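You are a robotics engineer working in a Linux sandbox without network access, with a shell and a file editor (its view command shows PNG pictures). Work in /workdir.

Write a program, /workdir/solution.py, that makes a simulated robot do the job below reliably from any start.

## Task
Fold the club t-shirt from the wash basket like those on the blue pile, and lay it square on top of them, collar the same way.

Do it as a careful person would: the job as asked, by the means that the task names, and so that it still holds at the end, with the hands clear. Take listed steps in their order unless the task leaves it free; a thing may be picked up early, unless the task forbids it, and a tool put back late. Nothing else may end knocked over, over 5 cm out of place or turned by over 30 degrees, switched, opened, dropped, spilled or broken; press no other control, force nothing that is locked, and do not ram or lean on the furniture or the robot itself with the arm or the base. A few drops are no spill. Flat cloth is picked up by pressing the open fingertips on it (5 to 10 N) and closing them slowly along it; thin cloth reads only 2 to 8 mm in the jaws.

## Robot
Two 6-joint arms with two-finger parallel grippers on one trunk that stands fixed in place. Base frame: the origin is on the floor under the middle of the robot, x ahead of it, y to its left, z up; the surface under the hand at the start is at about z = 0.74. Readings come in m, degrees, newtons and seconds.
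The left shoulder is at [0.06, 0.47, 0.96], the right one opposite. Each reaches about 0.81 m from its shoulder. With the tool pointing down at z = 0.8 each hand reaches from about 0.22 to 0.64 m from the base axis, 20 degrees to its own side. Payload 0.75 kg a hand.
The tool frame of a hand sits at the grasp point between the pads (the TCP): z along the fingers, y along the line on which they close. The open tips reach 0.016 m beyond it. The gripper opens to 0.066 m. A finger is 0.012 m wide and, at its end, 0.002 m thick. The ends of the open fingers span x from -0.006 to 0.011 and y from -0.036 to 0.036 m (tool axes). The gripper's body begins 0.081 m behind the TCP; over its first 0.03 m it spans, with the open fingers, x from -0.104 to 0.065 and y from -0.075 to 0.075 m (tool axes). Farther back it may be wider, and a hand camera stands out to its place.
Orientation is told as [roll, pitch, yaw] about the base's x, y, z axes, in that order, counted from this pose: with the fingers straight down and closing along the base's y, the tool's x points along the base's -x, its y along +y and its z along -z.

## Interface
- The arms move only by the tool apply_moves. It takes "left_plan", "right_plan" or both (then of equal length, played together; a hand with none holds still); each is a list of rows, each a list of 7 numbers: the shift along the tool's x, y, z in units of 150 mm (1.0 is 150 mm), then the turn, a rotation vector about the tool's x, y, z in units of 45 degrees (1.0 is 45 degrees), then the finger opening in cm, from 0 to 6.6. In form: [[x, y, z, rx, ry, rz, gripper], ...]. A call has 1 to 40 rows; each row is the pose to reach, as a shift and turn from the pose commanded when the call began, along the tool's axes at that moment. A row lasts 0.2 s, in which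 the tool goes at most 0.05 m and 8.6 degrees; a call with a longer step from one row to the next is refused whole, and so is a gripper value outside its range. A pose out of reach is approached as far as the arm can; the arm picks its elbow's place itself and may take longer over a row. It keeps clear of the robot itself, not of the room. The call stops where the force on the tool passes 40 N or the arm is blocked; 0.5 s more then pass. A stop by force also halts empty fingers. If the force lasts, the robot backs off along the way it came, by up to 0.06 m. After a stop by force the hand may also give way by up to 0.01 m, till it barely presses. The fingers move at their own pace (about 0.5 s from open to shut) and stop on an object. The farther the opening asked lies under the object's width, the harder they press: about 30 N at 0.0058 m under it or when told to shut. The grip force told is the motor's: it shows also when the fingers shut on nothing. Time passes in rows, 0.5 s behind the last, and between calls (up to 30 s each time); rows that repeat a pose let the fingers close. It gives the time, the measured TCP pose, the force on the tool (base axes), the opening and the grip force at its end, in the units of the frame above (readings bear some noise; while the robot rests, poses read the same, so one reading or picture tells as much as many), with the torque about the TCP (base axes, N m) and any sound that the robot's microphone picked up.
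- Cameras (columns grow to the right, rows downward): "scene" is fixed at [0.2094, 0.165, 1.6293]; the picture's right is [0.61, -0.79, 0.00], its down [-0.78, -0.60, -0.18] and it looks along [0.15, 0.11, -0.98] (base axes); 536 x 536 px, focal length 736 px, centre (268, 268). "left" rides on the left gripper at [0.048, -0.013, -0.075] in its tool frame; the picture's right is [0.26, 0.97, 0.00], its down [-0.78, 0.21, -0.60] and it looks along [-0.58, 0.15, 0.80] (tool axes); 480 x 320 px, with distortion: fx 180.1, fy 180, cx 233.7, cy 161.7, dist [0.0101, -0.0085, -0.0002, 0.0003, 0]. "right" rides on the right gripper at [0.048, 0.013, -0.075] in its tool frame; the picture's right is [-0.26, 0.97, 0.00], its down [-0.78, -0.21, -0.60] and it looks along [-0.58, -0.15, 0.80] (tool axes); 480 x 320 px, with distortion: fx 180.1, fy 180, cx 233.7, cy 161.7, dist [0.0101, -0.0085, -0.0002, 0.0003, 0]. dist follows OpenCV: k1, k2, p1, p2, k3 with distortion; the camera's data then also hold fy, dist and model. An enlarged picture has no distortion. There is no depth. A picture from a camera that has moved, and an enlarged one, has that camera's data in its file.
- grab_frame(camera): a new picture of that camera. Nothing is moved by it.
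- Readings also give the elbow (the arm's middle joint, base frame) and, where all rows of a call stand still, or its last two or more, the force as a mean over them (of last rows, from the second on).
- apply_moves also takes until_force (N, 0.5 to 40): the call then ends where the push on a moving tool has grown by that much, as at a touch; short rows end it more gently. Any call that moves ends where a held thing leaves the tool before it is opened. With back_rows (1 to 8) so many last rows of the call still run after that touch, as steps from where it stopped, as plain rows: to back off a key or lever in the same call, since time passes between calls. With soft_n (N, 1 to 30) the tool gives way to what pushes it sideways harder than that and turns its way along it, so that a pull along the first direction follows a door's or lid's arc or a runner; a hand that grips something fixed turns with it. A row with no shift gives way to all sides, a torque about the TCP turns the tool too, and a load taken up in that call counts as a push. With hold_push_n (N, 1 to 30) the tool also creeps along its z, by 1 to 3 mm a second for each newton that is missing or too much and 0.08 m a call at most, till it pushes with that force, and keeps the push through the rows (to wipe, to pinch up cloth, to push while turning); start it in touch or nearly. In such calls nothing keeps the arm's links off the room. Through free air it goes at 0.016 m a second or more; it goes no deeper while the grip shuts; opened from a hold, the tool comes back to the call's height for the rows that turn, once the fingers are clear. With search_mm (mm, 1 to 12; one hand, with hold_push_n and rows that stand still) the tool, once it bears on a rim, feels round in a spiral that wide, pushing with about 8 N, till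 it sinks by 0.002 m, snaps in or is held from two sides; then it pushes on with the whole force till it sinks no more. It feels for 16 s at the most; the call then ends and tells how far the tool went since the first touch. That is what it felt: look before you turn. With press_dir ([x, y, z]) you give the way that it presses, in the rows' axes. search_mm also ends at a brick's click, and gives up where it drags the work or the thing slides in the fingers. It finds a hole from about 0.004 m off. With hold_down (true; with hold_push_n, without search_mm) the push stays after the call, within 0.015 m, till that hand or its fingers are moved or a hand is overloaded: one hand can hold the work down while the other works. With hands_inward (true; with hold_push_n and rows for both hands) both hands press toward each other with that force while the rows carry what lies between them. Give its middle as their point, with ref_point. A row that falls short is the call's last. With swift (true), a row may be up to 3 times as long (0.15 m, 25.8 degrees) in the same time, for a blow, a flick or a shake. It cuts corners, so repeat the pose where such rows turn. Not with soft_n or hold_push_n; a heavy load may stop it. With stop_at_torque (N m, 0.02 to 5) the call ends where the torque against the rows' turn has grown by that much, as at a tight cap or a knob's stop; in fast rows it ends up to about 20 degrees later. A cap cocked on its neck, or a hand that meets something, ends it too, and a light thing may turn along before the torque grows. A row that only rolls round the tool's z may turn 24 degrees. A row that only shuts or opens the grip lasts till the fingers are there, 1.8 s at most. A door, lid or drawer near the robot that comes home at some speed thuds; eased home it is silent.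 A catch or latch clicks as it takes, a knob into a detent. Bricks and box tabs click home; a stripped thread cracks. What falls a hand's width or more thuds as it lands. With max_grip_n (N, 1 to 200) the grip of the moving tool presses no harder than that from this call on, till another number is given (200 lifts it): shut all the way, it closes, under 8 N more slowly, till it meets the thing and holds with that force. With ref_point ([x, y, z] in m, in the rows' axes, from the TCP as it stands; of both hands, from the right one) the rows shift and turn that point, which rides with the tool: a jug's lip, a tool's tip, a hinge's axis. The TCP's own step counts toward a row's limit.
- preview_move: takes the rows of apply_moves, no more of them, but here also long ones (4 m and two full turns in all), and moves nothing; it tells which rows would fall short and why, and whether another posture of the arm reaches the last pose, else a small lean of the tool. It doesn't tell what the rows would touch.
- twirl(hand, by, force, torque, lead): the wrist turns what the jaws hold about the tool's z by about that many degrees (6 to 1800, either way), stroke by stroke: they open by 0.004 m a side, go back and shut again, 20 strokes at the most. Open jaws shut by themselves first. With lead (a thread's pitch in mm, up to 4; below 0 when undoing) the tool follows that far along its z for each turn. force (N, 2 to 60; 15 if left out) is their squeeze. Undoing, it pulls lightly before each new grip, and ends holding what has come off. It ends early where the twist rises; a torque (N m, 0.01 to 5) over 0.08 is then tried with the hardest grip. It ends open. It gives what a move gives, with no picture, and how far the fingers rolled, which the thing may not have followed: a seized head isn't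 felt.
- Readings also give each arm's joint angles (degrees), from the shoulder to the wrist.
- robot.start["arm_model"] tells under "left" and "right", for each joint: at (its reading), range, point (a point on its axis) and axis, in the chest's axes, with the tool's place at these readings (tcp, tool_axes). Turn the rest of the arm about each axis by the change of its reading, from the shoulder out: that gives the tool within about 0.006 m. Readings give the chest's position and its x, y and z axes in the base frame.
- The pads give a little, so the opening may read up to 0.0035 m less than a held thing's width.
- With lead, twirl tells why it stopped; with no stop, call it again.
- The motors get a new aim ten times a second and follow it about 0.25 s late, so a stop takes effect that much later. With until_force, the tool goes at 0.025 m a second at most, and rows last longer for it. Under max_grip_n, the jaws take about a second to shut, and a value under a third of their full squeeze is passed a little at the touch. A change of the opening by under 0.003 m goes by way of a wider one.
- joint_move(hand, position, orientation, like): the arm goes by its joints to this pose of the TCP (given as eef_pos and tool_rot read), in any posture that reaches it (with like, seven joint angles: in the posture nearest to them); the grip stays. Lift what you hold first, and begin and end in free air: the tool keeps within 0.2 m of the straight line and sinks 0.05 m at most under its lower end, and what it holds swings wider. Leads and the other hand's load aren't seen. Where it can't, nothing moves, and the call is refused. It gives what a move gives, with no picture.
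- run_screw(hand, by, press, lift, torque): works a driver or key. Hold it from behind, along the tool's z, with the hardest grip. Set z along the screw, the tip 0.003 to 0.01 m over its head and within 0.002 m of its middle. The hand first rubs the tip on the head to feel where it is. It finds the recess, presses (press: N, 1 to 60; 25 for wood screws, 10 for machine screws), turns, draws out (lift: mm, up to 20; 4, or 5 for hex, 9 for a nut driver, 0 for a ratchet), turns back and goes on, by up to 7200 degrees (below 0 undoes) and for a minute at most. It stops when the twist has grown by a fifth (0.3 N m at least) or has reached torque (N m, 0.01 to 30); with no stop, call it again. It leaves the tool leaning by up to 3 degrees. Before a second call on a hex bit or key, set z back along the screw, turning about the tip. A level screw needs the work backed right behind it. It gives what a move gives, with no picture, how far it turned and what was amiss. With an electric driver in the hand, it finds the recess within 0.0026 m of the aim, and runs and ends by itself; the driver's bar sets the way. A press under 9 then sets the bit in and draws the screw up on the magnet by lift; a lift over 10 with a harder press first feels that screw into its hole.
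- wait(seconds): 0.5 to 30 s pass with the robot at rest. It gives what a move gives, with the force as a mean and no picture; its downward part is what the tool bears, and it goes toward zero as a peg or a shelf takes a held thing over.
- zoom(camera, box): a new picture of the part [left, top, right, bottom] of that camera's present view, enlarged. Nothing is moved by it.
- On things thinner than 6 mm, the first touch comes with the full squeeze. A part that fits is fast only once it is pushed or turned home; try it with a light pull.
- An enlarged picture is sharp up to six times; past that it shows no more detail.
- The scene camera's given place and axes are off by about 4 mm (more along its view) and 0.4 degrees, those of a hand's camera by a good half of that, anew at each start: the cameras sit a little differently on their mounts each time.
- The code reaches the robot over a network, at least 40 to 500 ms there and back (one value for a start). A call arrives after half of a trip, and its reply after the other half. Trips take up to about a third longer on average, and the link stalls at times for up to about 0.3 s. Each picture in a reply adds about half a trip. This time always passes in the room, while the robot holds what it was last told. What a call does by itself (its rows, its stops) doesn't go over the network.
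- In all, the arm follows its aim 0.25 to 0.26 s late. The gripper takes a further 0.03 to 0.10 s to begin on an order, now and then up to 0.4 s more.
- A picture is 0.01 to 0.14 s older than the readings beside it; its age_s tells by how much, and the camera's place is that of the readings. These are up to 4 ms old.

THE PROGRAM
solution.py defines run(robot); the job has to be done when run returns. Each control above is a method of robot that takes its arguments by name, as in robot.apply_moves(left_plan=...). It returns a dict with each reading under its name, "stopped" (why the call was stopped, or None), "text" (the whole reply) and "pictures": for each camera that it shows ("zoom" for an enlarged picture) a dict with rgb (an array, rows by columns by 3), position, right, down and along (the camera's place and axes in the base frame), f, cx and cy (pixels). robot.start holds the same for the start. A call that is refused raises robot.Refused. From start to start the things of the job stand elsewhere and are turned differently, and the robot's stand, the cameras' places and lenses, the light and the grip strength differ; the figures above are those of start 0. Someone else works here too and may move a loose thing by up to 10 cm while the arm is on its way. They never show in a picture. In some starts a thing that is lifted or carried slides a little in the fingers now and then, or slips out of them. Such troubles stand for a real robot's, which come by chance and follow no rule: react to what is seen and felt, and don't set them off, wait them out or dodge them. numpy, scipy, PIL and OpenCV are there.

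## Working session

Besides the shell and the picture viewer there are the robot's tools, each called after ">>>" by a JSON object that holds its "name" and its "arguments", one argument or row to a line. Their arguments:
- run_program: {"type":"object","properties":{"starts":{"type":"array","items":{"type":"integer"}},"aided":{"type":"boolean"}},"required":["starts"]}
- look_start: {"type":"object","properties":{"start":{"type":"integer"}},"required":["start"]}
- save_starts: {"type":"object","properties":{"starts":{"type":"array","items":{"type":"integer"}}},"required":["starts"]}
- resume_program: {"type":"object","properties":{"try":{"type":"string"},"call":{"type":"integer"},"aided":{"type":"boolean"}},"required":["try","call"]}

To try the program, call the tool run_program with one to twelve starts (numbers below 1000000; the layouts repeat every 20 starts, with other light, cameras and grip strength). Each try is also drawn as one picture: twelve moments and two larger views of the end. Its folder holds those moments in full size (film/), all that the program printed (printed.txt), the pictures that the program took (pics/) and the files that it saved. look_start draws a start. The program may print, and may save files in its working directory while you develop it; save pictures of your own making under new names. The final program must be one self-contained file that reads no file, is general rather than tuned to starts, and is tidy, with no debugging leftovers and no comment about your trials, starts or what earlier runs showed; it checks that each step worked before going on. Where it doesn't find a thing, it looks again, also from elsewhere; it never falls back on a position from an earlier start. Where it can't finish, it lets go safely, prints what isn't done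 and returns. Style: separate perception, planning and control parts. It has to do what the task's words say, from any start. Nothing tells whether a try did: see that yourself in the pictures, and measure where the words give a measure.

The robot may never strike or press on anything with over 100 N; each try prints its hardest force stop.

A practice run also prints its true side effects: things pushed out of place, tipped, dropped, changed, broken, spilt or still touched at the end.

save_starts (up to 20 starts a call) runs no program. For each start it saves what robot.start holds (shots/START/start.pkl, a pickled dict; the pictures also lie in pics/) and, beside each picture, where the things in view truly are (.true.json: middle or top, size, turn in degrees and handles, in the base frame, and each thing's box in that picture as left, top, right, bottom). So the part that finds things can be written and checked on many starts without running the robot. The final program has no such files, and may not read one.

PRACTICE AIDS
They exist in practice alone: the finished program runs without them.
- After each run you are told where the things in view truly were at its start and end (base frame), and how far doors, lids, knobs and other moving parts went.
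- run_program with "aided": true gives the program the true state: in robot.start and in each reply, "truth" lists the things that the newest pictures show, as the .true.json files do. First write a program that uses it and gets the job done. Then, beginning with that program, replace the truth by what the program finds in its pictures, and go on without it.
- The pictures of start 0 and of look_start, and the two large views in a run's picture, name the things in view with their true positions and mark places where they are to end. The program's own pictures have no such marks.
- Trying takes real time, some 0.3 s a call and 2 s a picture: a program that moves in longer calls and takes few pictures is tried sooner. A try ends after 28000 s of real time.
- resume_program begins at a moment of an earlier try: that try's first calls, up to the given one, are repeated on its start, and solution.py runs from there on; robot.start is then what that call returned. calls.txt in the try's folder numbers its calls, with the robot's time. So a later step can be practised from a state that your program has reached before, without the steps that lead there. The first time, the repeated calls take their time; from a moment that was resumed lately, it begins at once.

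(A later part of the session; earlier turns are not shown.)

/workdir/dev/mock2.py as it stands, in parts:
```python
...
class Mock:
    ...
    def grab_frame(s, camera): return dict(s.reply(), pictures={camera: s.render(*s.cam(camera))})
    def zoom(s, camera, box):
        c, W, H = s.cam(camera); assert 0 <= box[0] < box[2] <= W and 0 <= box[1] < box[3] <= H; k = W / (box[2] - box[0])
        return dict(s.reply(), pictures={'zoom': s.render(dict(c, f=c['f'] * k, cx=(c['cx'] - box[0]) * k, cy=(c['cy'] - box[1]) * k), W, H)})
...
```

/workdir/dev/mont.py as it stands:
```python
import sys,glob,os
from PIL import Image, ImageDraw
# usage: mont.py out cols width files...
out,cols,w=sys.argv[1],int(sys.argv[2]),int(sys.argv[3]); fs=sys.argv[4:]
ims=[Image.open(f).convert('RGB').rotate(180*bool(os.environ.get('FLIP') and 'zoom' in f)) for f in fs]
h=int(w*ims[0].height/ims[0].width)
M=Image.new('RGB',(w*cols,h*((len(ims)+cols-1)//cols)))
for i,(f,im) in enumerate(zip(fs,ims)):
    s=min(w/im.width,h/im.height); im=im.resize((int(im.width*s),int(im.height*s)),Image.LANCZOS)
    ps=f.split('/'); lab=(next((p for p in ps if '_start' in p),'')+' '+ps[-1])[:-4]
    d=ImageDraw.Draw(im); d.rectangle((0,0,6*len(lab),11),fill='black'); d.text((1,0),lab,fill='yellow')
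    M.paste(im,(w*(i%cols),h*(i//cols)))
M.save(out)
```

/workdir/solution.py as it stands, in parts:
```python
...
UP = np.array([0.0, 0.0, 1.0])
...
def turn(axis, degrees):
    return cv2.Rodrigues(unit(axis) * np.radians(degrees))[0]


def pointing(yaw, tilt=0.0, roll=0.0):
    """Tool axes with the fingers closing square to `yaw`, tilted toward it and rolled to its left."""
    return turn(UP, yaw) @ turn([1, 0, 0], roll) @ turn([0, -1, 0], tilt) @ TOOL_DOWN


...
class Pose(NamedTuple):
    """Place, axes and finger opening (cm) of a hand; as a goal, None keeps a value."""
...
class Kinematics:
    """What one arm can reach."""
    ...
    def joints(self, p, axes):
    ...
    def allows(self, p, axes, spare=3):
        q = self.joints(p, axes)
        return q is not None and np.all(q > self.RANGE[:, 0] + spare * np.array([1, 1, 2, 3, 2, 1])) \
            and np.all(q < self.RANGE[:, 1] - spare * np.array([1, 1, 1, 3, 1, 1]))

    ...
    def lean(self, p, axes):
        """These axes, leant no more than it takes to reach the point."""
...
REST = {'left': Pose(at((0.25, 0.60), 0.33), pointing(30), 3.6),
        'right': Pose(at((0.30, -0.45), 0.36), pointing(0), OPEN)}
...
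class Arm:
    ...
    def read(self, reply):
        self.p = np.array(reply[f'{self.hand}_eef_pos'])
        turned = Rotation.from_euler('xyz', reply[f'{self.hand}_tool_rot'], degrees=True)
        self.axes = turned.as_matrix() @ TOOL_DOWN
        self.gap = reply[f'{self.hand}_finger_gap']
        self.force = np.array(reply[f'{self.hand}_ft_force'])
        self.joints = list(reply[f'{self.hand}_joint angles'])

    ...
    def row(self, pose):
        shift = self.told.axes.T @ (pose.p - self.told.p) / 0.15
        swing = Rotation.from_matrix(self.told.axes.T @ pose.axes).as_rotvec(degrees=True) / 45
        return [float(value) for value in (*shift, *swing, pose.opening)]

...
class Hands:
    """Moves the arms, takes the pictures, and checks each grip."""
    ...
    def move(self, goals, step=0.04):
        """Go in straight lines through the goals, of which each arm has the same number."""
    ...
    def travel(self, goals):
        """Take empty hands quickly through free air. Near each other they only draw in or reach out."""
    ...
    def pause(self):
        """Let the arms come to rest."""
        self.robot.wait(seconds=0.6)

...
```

View /tmp/m.png

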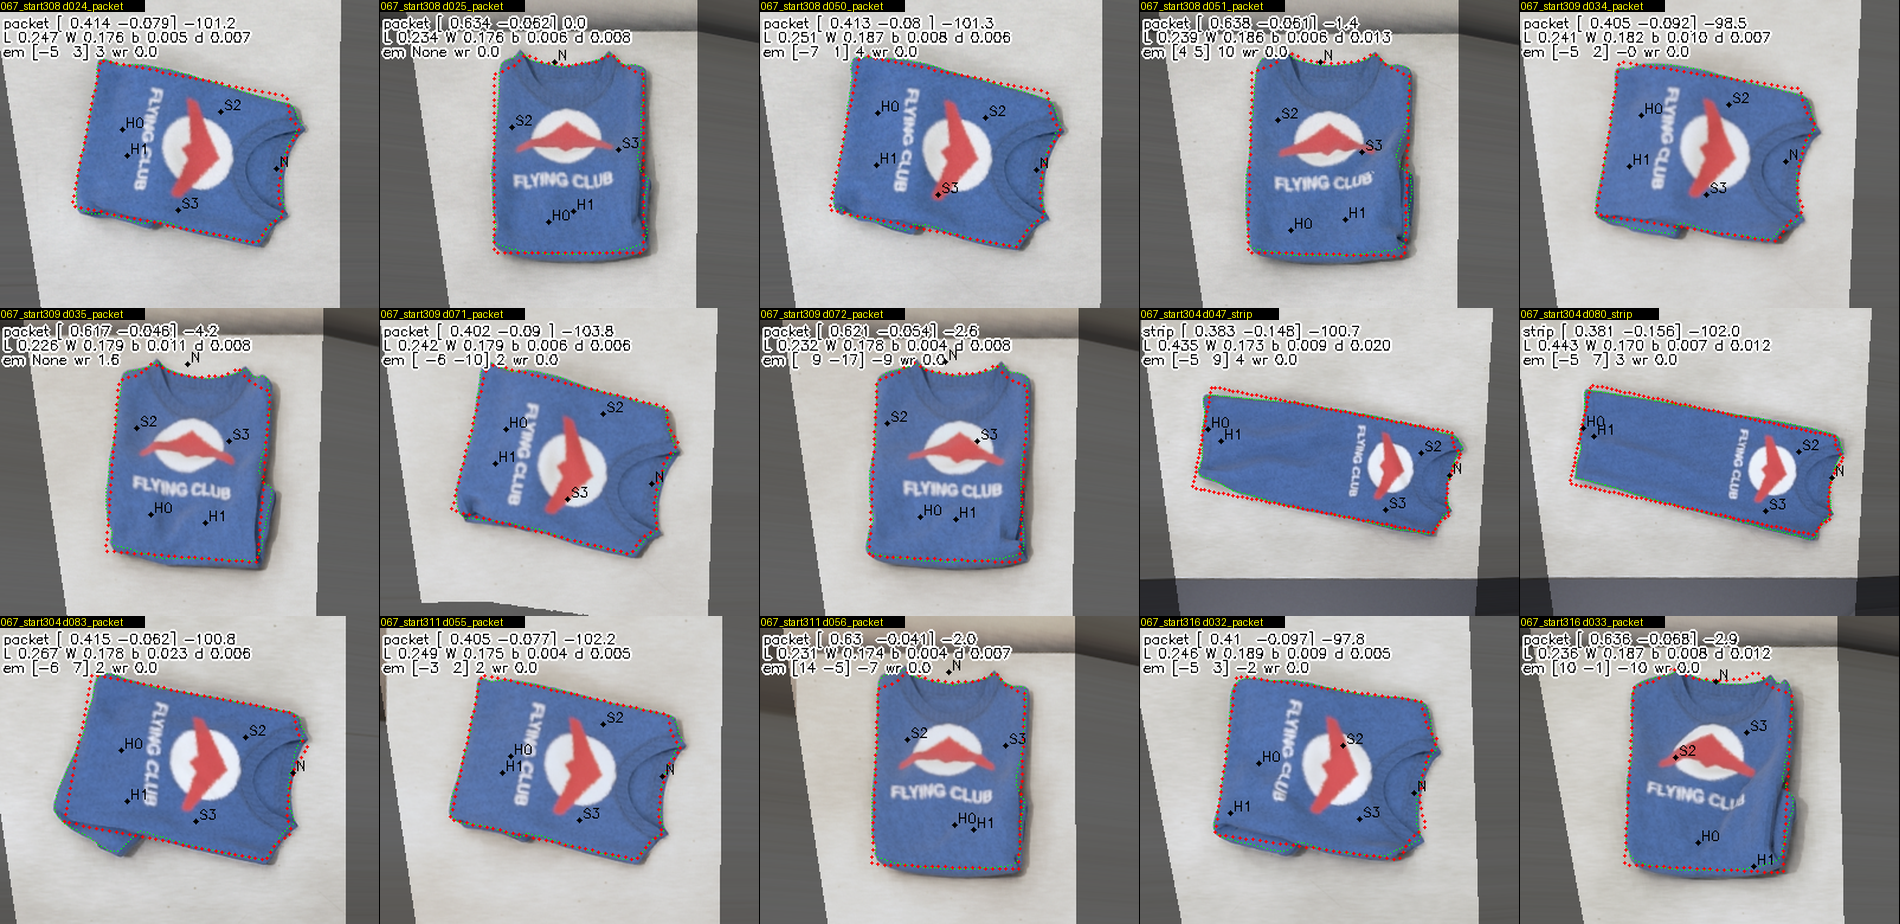

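```bash
cd /workdir && python3 dev/mont.py /tmp/m.png 7 280 runs/067_start304/*lie.png; python3 dev/mont.py /tmp/m2.png 7 280 runs/067_start311/*lie.png runs/067_start317/*lie.png; python3 dev/mont.py /tmp/m3.png 7 280 runs/067_start309/*lie.png runs/067_start316/*lie.png
```

```text
(no output)
```

View /tmp/m.png

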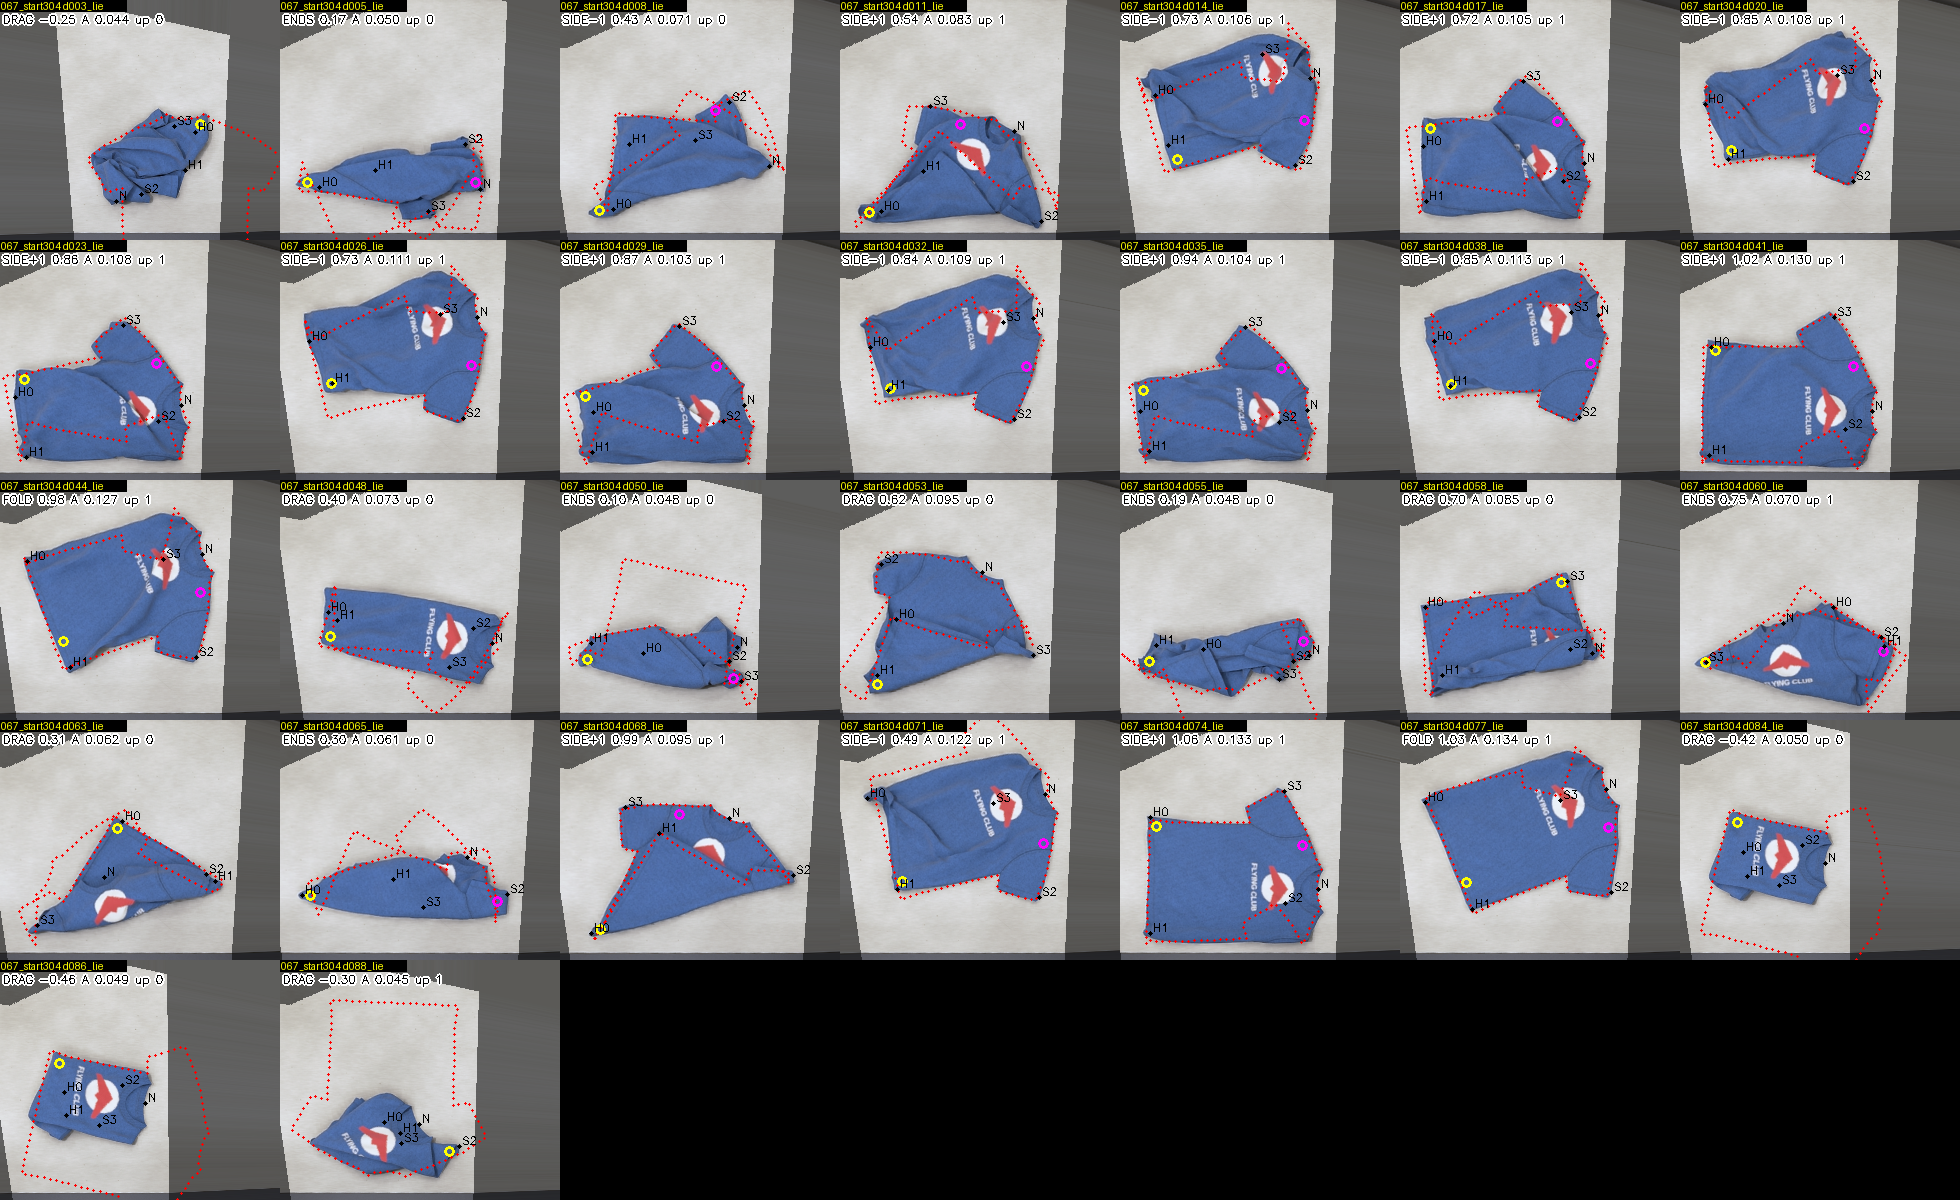

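View /tmp/m2.png

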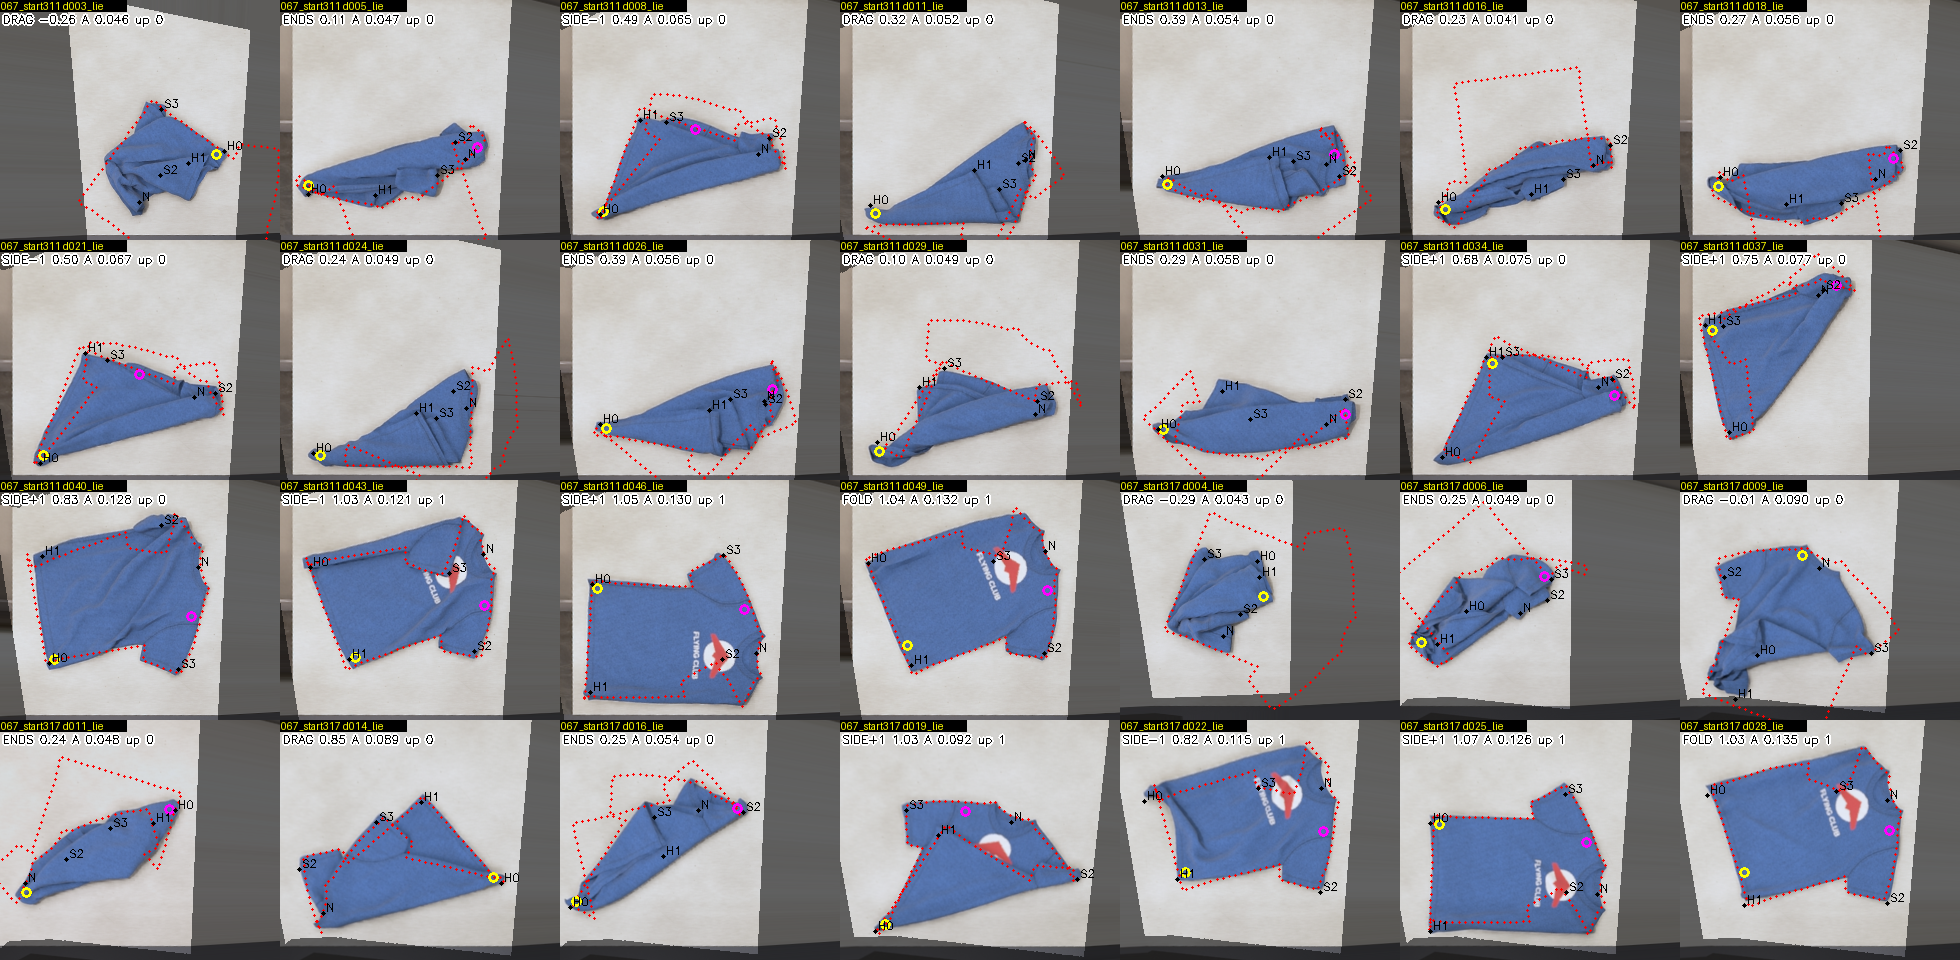

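```bash
cd /workdir && awk '/STEP tidy_up/{f=1} f' runs/067_start309/log.txt | cut -c1-200 | head -50; grep -h "^basket" runs/067_start309/log.txt | head -4; ls runs/067_start309/*basket.png | head -12; echo; for d in runs/06[67]_start*; do echo $d $(grep -h "^basket" $d/log.txt | head -12 | awk '{printf "%s ", $2}'); done; python3 dev/mont.py /tmp/m.png 6 300 $(ls runs/067_start309/*basket.png | head -10)
```

```text
STEP tidy_up at 1006.4
STEP return_basket at 1006.4
  1011.0 r [ 0.316 -0.508  1.466] e[3 1 0] F[ 0 -1 -1] tilt 65 gap 66.0 q[ -7 -12  29  -2  99 163] t1
register [-3.3 -0.5 -1.4] own [ 0.9  3.5 -0.2] {'near': (149, 0.0, 0.001), 'far': (83, -0.001, 0.002)} [-0.003  0.     0.007]
basket 0.46 Place(xy=array([ 0.63 , -0.763]), yaw=-36)
  1016.1 r [ 0.538 -0.697  0.912] e[ 2  2 -3] F[ 1 -1  0] tilt 0 gap 50.1 q[-25  39  60   0  81 -79] t3
  1017.1 r [ 0.538 -0.697  0.842] e[ 2  1 -2] F[0 0 1] tilt 0 gap 50.1 q[-25  43  66   0  72 -79] t1
  1019.4 r [ 0.536 -0.698  0.784] e[ 0 -2 -3] F[ 0 -1  5] tilt 0 gap 2.6 q[-26  48  69   0  64 -80] t4
  1025.3 r [ 0.326 -0.007  0.784] e[ 3 -6  0] F[ 0 -4 10] tilt 0 gap 2.6 q[ 60  48  68   0  65 -44] t10
  1027.2 r [ 0.326 -0.007  0.904] e[  2  -7 -24] F[ 0  0 -2] tilt 0 gap 34.6 q[ 60  42  60   0  80 -44] t1
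STEP return_basket at 1027.2
  1030.0 r [ 0.109 -0.275  1.459] e[ 1  0 -1] F[0 0 0] tilt 61 gap 65.7 q[ 74 -18  30   2 107 141] t1
register [ 0.2 -3.5 -1.7] own [-0.3  3.8  0.3] {'left': (139, -0.0, 0.001), 'far': (208, 0.0, 0.0)} [-0.001 -0.001 -0.001]
basket 0.22 Place(xy=array([0.459, 0.025]), yaw=18)
  1032.4 r [ 0.091 -0.272  1.459] e[ 2  0 -1] F[1 0 2] tilt 61 gap 65.7 q[ 80 -18  30   0 107 147] t1
register [ 0.1 -3.8 -1.8] own [-0.3  4.1  0.1] {'near': (196, 0.0, 0.0), 'left': (108, 0.0, 0.001), 'far': (123, -0.0, 0.001)} [-0.02  -0.002  0.009]
basket 0.25 Place(xy=array([0.453, 0.022]), yaw=18)
  1034.9 r [ 0.126 -0.277  1.465] e[2 0 0] F[0 1 3] tilt 63 gap 65.7 q[ 66 -18  29   5 106 135] t0
register [-0.1 -3.5 -1.8] own [-0.6  3.9  0.2] {'left': (140, 0.0, 0.001), 'far': (228, -0.0, 0.001)} [-0.001 -0.001 -0.002]
basket 0.23 Place(xy=array([0.459, 0.025]), yaw=18)
  1037.8 r [ 0.216 -0.263  1.466] e[-4 -1  2] F[0 0 1] tilt 65 gap 65.7 q[ 54 -13  30  -1  98 163] t1
register [-1.6 -3.5 -1.9] own [ 0.7  4.2 -0.1] {'near': (98, 0.0, 0.001), 'left': (81, 0.0, 0.001), 'far': (89, -0.001, 0.001)} [-0.005 -0.002  0.008]
basket 0.22 Place(xy=array([0.459, 0.025]), yaw=18)
  1040.7 r [ 0.309 -0.4    1.466] e[ 3  5 -3] F[0 0 4] tilt 65 gap 65.7 q[ 18 -14  33  -1  97 163] t1
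register [-3.7 -2.2 -1.7] own [ 1.   4.5 -0.4] {'near': (93, 0.0, 0.001), 'left': (71, -0.0, 0.002), 'far': (174, -0.0, 0.001)} [-0.005 -0.003  0.008]
basket 0.11 Place(xy=array([0.648, 0.235]), yaw=2)
  1043.5 r [ 0.304 -0.556  1.466] e[ 7  2 -5] F[1 0 3] tilt 65 gap 65.7 q[-17 -14  34  -2  96 164] t1
register [-4.3  0.2 -1.3] own [ 1.2  4.3 -0.7] {'near': (145, 0.0, 0.001), 'far': (107, -0.0, 0.001)} [-0.003  0.     0.008]
basket 0.01 Place(xy=array([ 0.66 , -0.104]), yaw=44)
SETBACK the basket is not in sight
STEP return_basket at 1043.5
  1046.9 r [ 0.109 -0.275  1.459] e[ 5  4 -3] F[0 0 0] tilt 61 gap 65.7 q[ 73 -18  32   2 106 141] t1
register [ 0.2 -3.6 -1.6] own [-0.3  3.9  0.2] {'left': (139, -0.0, 0.001), 'far': (206, 0.0, 0.001)} [-0.001 -0.001 -0.002]
basket 0.21 Place(xy=array([0.459, 0.025]), yaw=18)
  1049.6 r [ 0.091 -0.272  1.459] e[ 1  2 -2] F[-1  0 -2] tilt 61 gap 65.7 q[ 78 -18  30   2 107 147] t1
register [ 0.1 -3.8 -1.7] own [-0.4  4.2  0.1] {'near': (197, 0.0, 0.0), 'left': (106, 0.0, 0.001), 'far': (121, -0.0, 0.001)} [-0.02  -0.002  0.009]
basket 0.24 Place(xy=array([0.453, 0.022]), yaw=18)
  1052.0 r [ 0.126 -0.277  1.465] e[ 1  2 -1] F[2 0 3] tilt 63 gap 65.7 q[ 72 -18  30  -1 105 136] t1
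register [-0.1 -3.6 -1.7] own [-0.6  3.9  0.2] {'left': (140, -0.0, 0.001), 'far': (227, -0.0, 0.001)} [-0.001 -0.001 -0.002]
basket 0.22 Place(xy=array([0.459, 0.025]), yaw=18)
  1055.1 r [ 0.216 -0.263  1.466] e[ 3  1 -4] F[ 0 -1 -2] tilt 65 gap 65.7 q[ 52 -14  32   1  98 162] t1
register [-1.7 -3.6 -1.8] own [ 0.7  4.3 -0.1] {'near': (99, 0.0, 0.002), 'left': (79, -0.0, 0.002), 'far': (90, -0.0, 0.001)} [-0.005 -0.002  0.006]
basket 0.23 Place(xy=array([0.459, 0.025]), yaw=18)
  1058.1 r [ 0.309 -0.4    1.466] e[7 0 0] F[-1  0 -4] tilt 65 gap 65.7 q[ 14 -11  28   1  99 163] t1
register [-3.6 -2.1 -1.8] own [ 1.   4.4 -0.3] {'near': (99, 0.0, 0.001), 'left': (71, -0.001, 0.002), 'far': (176, -0.0, 0.001)} [-0.005 -0.003  0.008]
basket 0.08 Place(xy=array([0.651, 0.22 ]), yaw=2)
  1060.7 r [ 0.304 -0.556  1.466] e[ 5  3 -3] F[0 0 3] tilt 65 gap 65.7 q[-17 -14  33  -2  97 163] t1
register [-4.3  0.2 -1.3] own [ 1.2  4.3 -0.8] {'near': (146, 0.0, 0.001), 'far': (100, 0.0, 0.001)} [-0.003  0.     0.007]
basket 0.01 Place(xy=array([ 0.66 , -0.044]), yaw=20)
SETBACK the basket is not in sight
basket 0.81 Place(xy=array([0.438, 0.022]), yaw=14)
basket 0.53 Place(xy=array([0.44 , 0.024]), yaw=14)
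basket 0.77 Place(xy=array([ 0.64 , -0.642]), yaw=6)
basket 0.46 Place(xy=array([ 0.63 , -0.763]), yaw=-36)
runs/067_start309/d002_basket.png
runs/067_start309/d088_basket.png
runs/067_start309/d089_basket.png
runs/067_start309/d090_basket.png
runs/067_start309/d091_basket.png
runs/067_start309/d092_basket.png
runs/067_start309/d093_basket.png
runs/067_start309/d094_basket.png
runs/067_start309/d095_basket.png
runs/067_start309/d096_basket.png
runs/067_start309/d097_basket.png
runs/067_start309/d098_basket.png

runs/066_start281 0.73 0.54 0.51 0.8
runs/066_start283 0.82 0.59 0.89
runs/066_start286 0.88 0.62 0.86
runs/066_start287 0.9 0.59 0.83 0.54 0.6
runs/066_start292 0.86 0.58 0.89
runs/066_start298 0.74 0.59 0.88 0.66 0.56
runs/067_start300 0.8 0.66 0.63 0.7
runs/067_start302 0.85 0.59 0.82 0.44 0.47
runs/067_start304 0.88 0.58 0.83
runs/067_start305 0.78 0.51 0.8 0.7 0.5
runs/067_start308 0.78 0.5 0.51 0.78 0.67 0.39 0.38
runs/067_start309 0.81 0.53 0.77 0.46 0.22 0.25 0.23 0.22 0.11 0.01 0.21 0.24
runs/067_start311 0.78 0.6 0.85 0.78 0.42
runs/067_start314 0.83 0.59 0.91 0.79 0.55 0.53
runs/067_start315 0.35 0.38 0.85 0.69 0.46
runs/067_start316 0.88 0.68 0.62 0.84 0.74 0.6 0.52
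runs/067_start317 0.79 0.55 0.51 0.72 0.49 0.3 0.46
runs/067_start319 0.88 0.71 0.52 0.71 0.44 0.45 0.47
```

View /tmp/m.png

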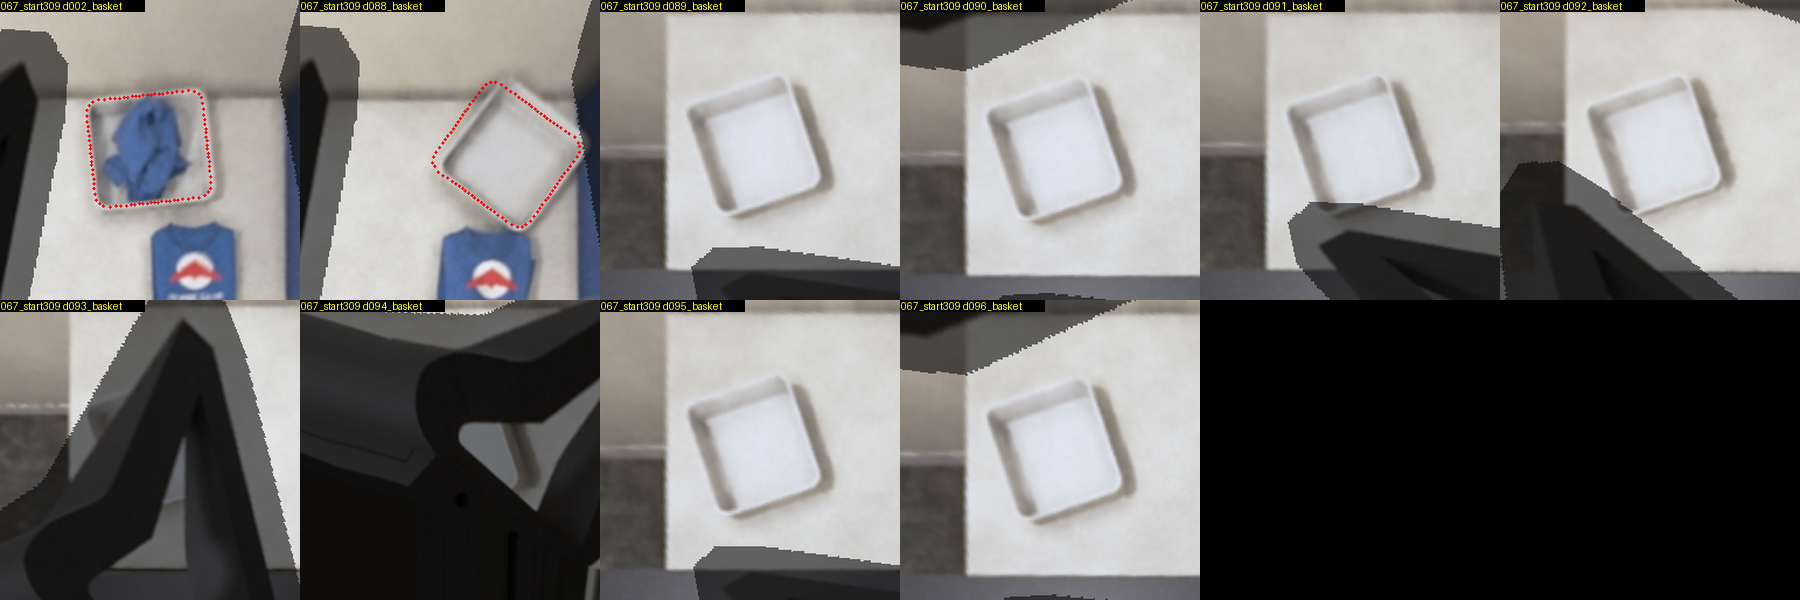

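View /workdir/runs/067_start309/film.png

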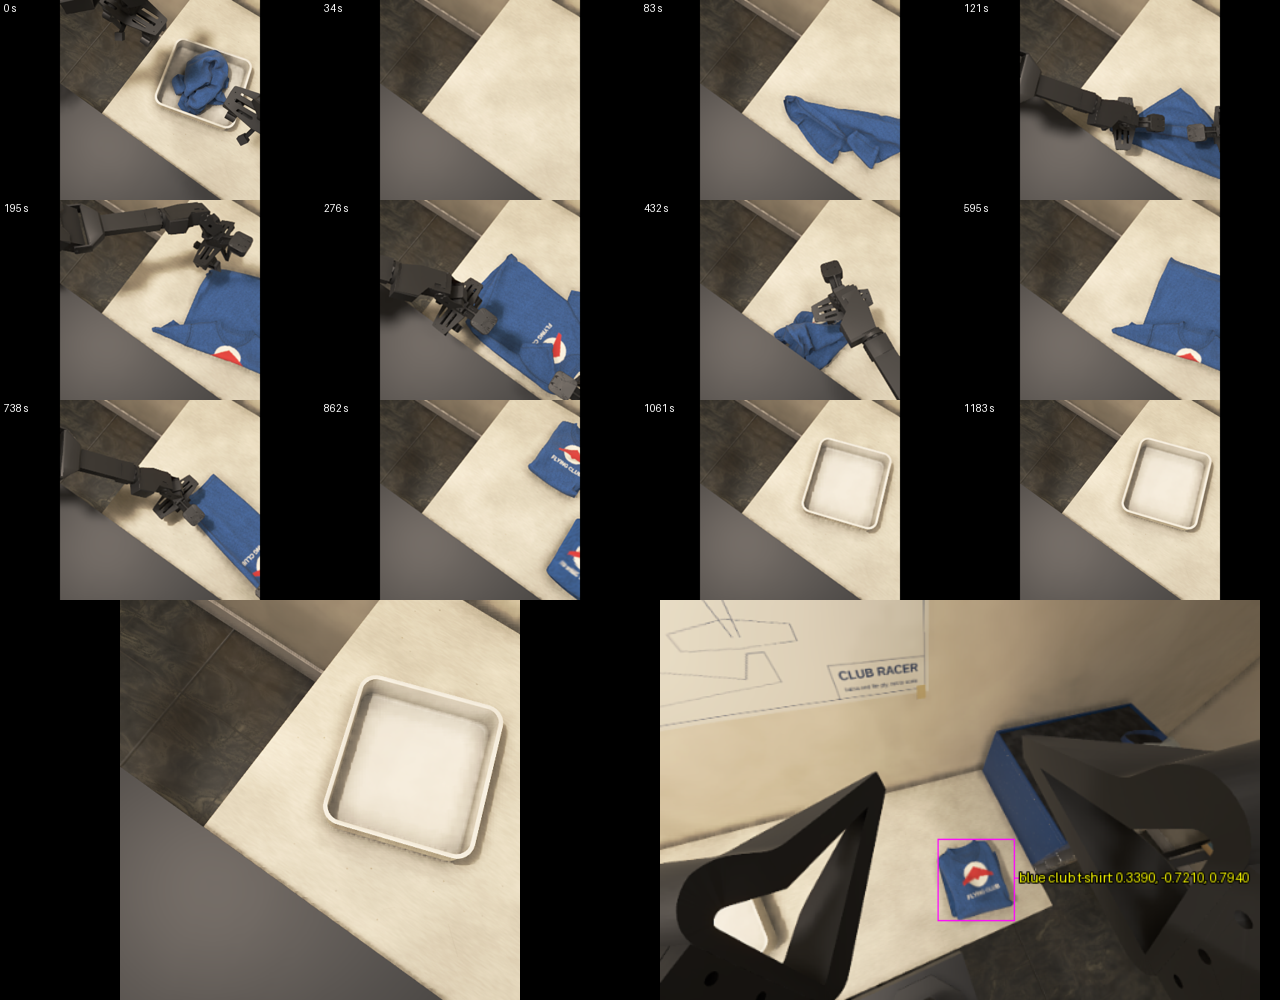

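```bash
cd /workdir && cat dev/build.py
python3 dev/build.py && cat >> solution.py <<'E'


def run(robot):
    hands = Hands(robot)
    L, R = hands.left, hands.right
    hands.travel({L: REST['left'], R: REST['right']})
    z = 0.88
    for rt in (-20, -28):
        hands.travel({R: Pose(np.array([0.444, -0.137, z]), pointing(-9, rt), 5.0)})
        hands.travel({L: Pose(np.array([0.28, 0.05, z + 0.02]), pointing(-9, 25), 5.0)})
        for yaw, tilt in ((-9, 20), (-9, 30), (-24, 28), (-9, 38)):
            for dz in (0, 0.04):
                rows = [L.row(Pose(np.array([x, -0.10, z + dz]), pointing(yaw, tilt), 5.0)) for x in np.arange(0.29, 0.395, 0.01)]
                r = robot.preview_move(left_plan=rows)
                print(rt, yaw, tilt, dz, r['text'][:420].replace('\n', ' / '))
    hands.travel({R: Pose(np.array([0.444, -0.137, z]), pointing(-9, -20), 5.0)})
    hands.move({L: [Pose(np.array([0.30, -0.09, z]), pointing(-9, 30))]})
    robot.grab_frame(camera='scene'); robot.grab_frame(camera='left'); robot.grab_frame(camera='right')
    hands.travel({L: REST['left']})
    hands.travel({R: REST['right']})
    hands.travel({L: Pose(np.array([0.42, 0.2, 1.0]), pointing(-30, 90) , 5.0)})
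    robot.grab_frame(camera='scene')
    hands.travel({L: Pose(np.array([0.42, 0.2, 1.0]), pointing(-30, 90) @ turn(UP, 90), 5.0)})
    robot.grab_frame(camera='scene')
E
python3 - <<'E'
exec(open('/workdir/solution.py').read())
k=Kinematics('left')
for p in ([0.42,0.2,1.0],[0.55,0.15,1.0],[0.6,0.12,1.05]):
    p=np.array(p); print(k.joints(p,pointing(-35,90)), k.allows(p,pointing(-35,90)), k.joints(p,k.lean(p,pointing(-35,90))))
E
```

```text
"""build.py final | build.py [stop=a,b] [clock=N] [resume=runs/xxx]"""
import sys,glob,os
opt=dict(a.split('=') for a in sys.argv[1:] if '=' in a); final='final' in sys.argv
parts=[open(f).read().rstrip('\n') for f in sorted(glob.glob('/workdir/src/[a-y]_*.py'))]
s='\n\n\n'.join(parts)+'\n'
if final: s=''.join(l for l in s.splitlines(True) if not l.rstrip().endswith('#DBG'))
else:
    s+='\n\n'+open('/workdir/src/z_debug.py').read().replace('@STOP@',repr(opt.get('stop','').split(','))).replace('@X@',open('/workdir/dev/X.txt').read()).replace('@CLOCK@',opt.get('clock','600')).replace('@LOOSE@',opt.get('loose','0')).replace('@RESUME@',repr(opt.get('resume') and os.path.abspath(opt['resume'])))
open(opt.get('out','/workdir/solution.py'),'w').write(s); compile(s,'solution.py','exec'); print(len(s.splitlines()),'lines')
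2057 lines
[ -38.361    5.632  141.762  176.013   57.457 -177.853] False [-37.652  -5.503 121.894   6.948  14.735  -8.373]
[ -32.188   23.286  111.676 -176.023   45.031  177.187] False [-32.761  17.111  94.774  -4.629  14.159   5.584]
[ -32.027   26.174   94.475 -174.183   30.779  174.998] False [-32.616  23.606  79.364  -4.139  15.05    4.859]
```

```bash
cd /workdir && python3 - <<'E'
s=open('/workdir/solution.py').read()
i=s.index("    hands.travel({L: Pose(np.array([0.42, 0.2, 1.0]), pointing(-30, 90) , 5.0)})")
s=s[:i]+'''    hands.travel({L: Pose(np.array([0.42, 0.2, 0.95]), pointing(0, 0) , 5.0)})
    hands.travel({R: Pose(np.array([0.36, -0.14, 1.02]), pointing(80, 45) , 6.6)})
    hands.pause()
    r = robot.grab_frame(camera='right'); print(r['text']); robot.grab_frame(camera='scene')
    robot.zoom(camera='right', box=[120, 10, 360, 170])
'''
open('/workdir/solution.py','w').write(s)
exec(s)
k=Kinematics('right'); p=np.array([.36,-.14,1.02]); print(k.joints(p,pointing(80,45)),k.allows(p,pointing(80,45)))
E
```

```text
[ 34.726  -1.387 110.893  45.115  45.159 -70.821] True
```

>>> {"name": "run_program", "arguments": {
  "starts": [0],
  "aided": true
}}

```text
start 0: the program ran to its end; ended at 27 s after 35 calls; force stops 0; side effects: none; picture: runs/068_start0/film.png
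truly, at the start (base frame, m): blue club t-shirt middle [0.428, 0.219, 0.776], its own corners (two of the hem, then the upper outer ends) [[0.397, 0.19, 0.746], [0.416, 0.246, 0.745], [0.411, 0.309, 0.745], [0.458, 0.166, 0.745]], the middle of its top edge [0.451, 0.279, 0.769], 19% lying open; wash basket middle [0.419, 0.222, 0.77], turned -99.0 degrees
truly, at the end (base frame, m): blue club t-shirt middle [0.428, 0.219, 0.776], its own corners (two of the hem, then the upper outer ends) [[0.397, 0.19, 0.746], [0.416, 0.246, 0.745], [0.411, 0.309, 0.745], [0.458, 0.166, 0.745]], the middle of its top edge [0.451, 0.279, 0.769], 19% lying open; wash basket middle [0.419, 0.222, 0.77], turned -99.0 degrees
-20 -9 20 0 left hand would fall short: row 7, 8, 9, 10, 11 (row 7: joint 2 at its end (1 is at the shoulder); short by 0.011 m and 0.0 degrees; no clear posture reaches the last pose from here; it does with the tool turned by [-28.0, 4.0, -10.0] degrees about the base axes)
-20 -9 20 0.04 left hand would fall short: row 4, 5, 6, 7, 8, 9, 10, 11 (row 4: the arm is stretched; short by 0.007 m and 0.0 degrees; no clear posture reaches the last pose from here; it does with the tool turned by [-28.0, 4.0, -10.0] degrees about the base axes)
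-20 -9 30 0 every row is in reach
-20 -9 30 0.04 left hand would fall short: row 10, 11 (row 10: the arm is stretched; short by 0.011 m and 0.0 degrees; no clear posture reaches the last pose from here; it does with the tool turned by [-26.0, 4.0, -15.0] degrees about the base axes)
-20 -24 28 0 every row is in reach
-20 -24 28 0.04 every row is in reach
-20 -9 38 0 every row is in reach
-20 -9 38 0.04 every row is in reach
-28 -9 20 0 left hand would fall short: row 7, 8, 9, 10, 11 (row 7: joint 2 at its end (1 is at the shoulder); short by 0.011 m and 0.0 degrees; no clear posture reaches the last pose from here; it does with the tool turned by [-28.0, 4.0, -10.0] degrees about the base axes)
-28 -9 20 0.04 left hand would fall short: row 4, 5, 6, 7, 8, 9, 10, 11 (row 4: the arm is stretched; short by 0.007 m and 0.0 degrees; no clear posture reaches the last pose from here; it does with the tool turned by [-28.0, 4.0, -10.0] degrees about the base axes)
-28 -9 30 0 every row is in reach
-28 -9 30 0.04 left hand would fall short: row 10, 11 (row 10: the arm is stretched; short by 0.011 m and 0.0 degrees; no clear posture reaches the last pose from here; it does with the tool turned by [-26.0, 4.0, -15.0] degrees about the base axes)
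-28 -24 28 0 every row is in reach
-28 -24 28 0.04 every row is in reach
-28 -9 38 0 every row is in reach
-28 -9 38 0.04 every row is in reach
taken
```

```bash
cd /workdir && ls runs/068_start0/pics/*.png; python3 dev/mont.py /tmp/m.png 3 620 $(ls runs/068_start0/pics/*.png | tail -6)
```

```text
runs/068_start0/pics/000_left.png
runs/068_start0/pics/000_right.png
runs/068_start0/pics/000_scene.png
runs/068_start0/pics/027_scene.png
runs/068_start0/pics/028_left.png
runs/068_start0/pics/029_right.png
runs/068_start0/pics/036_right.png
runs/068_start0/pics/037_scene.png
runs/068_start0/pics/038_zoom.png
```

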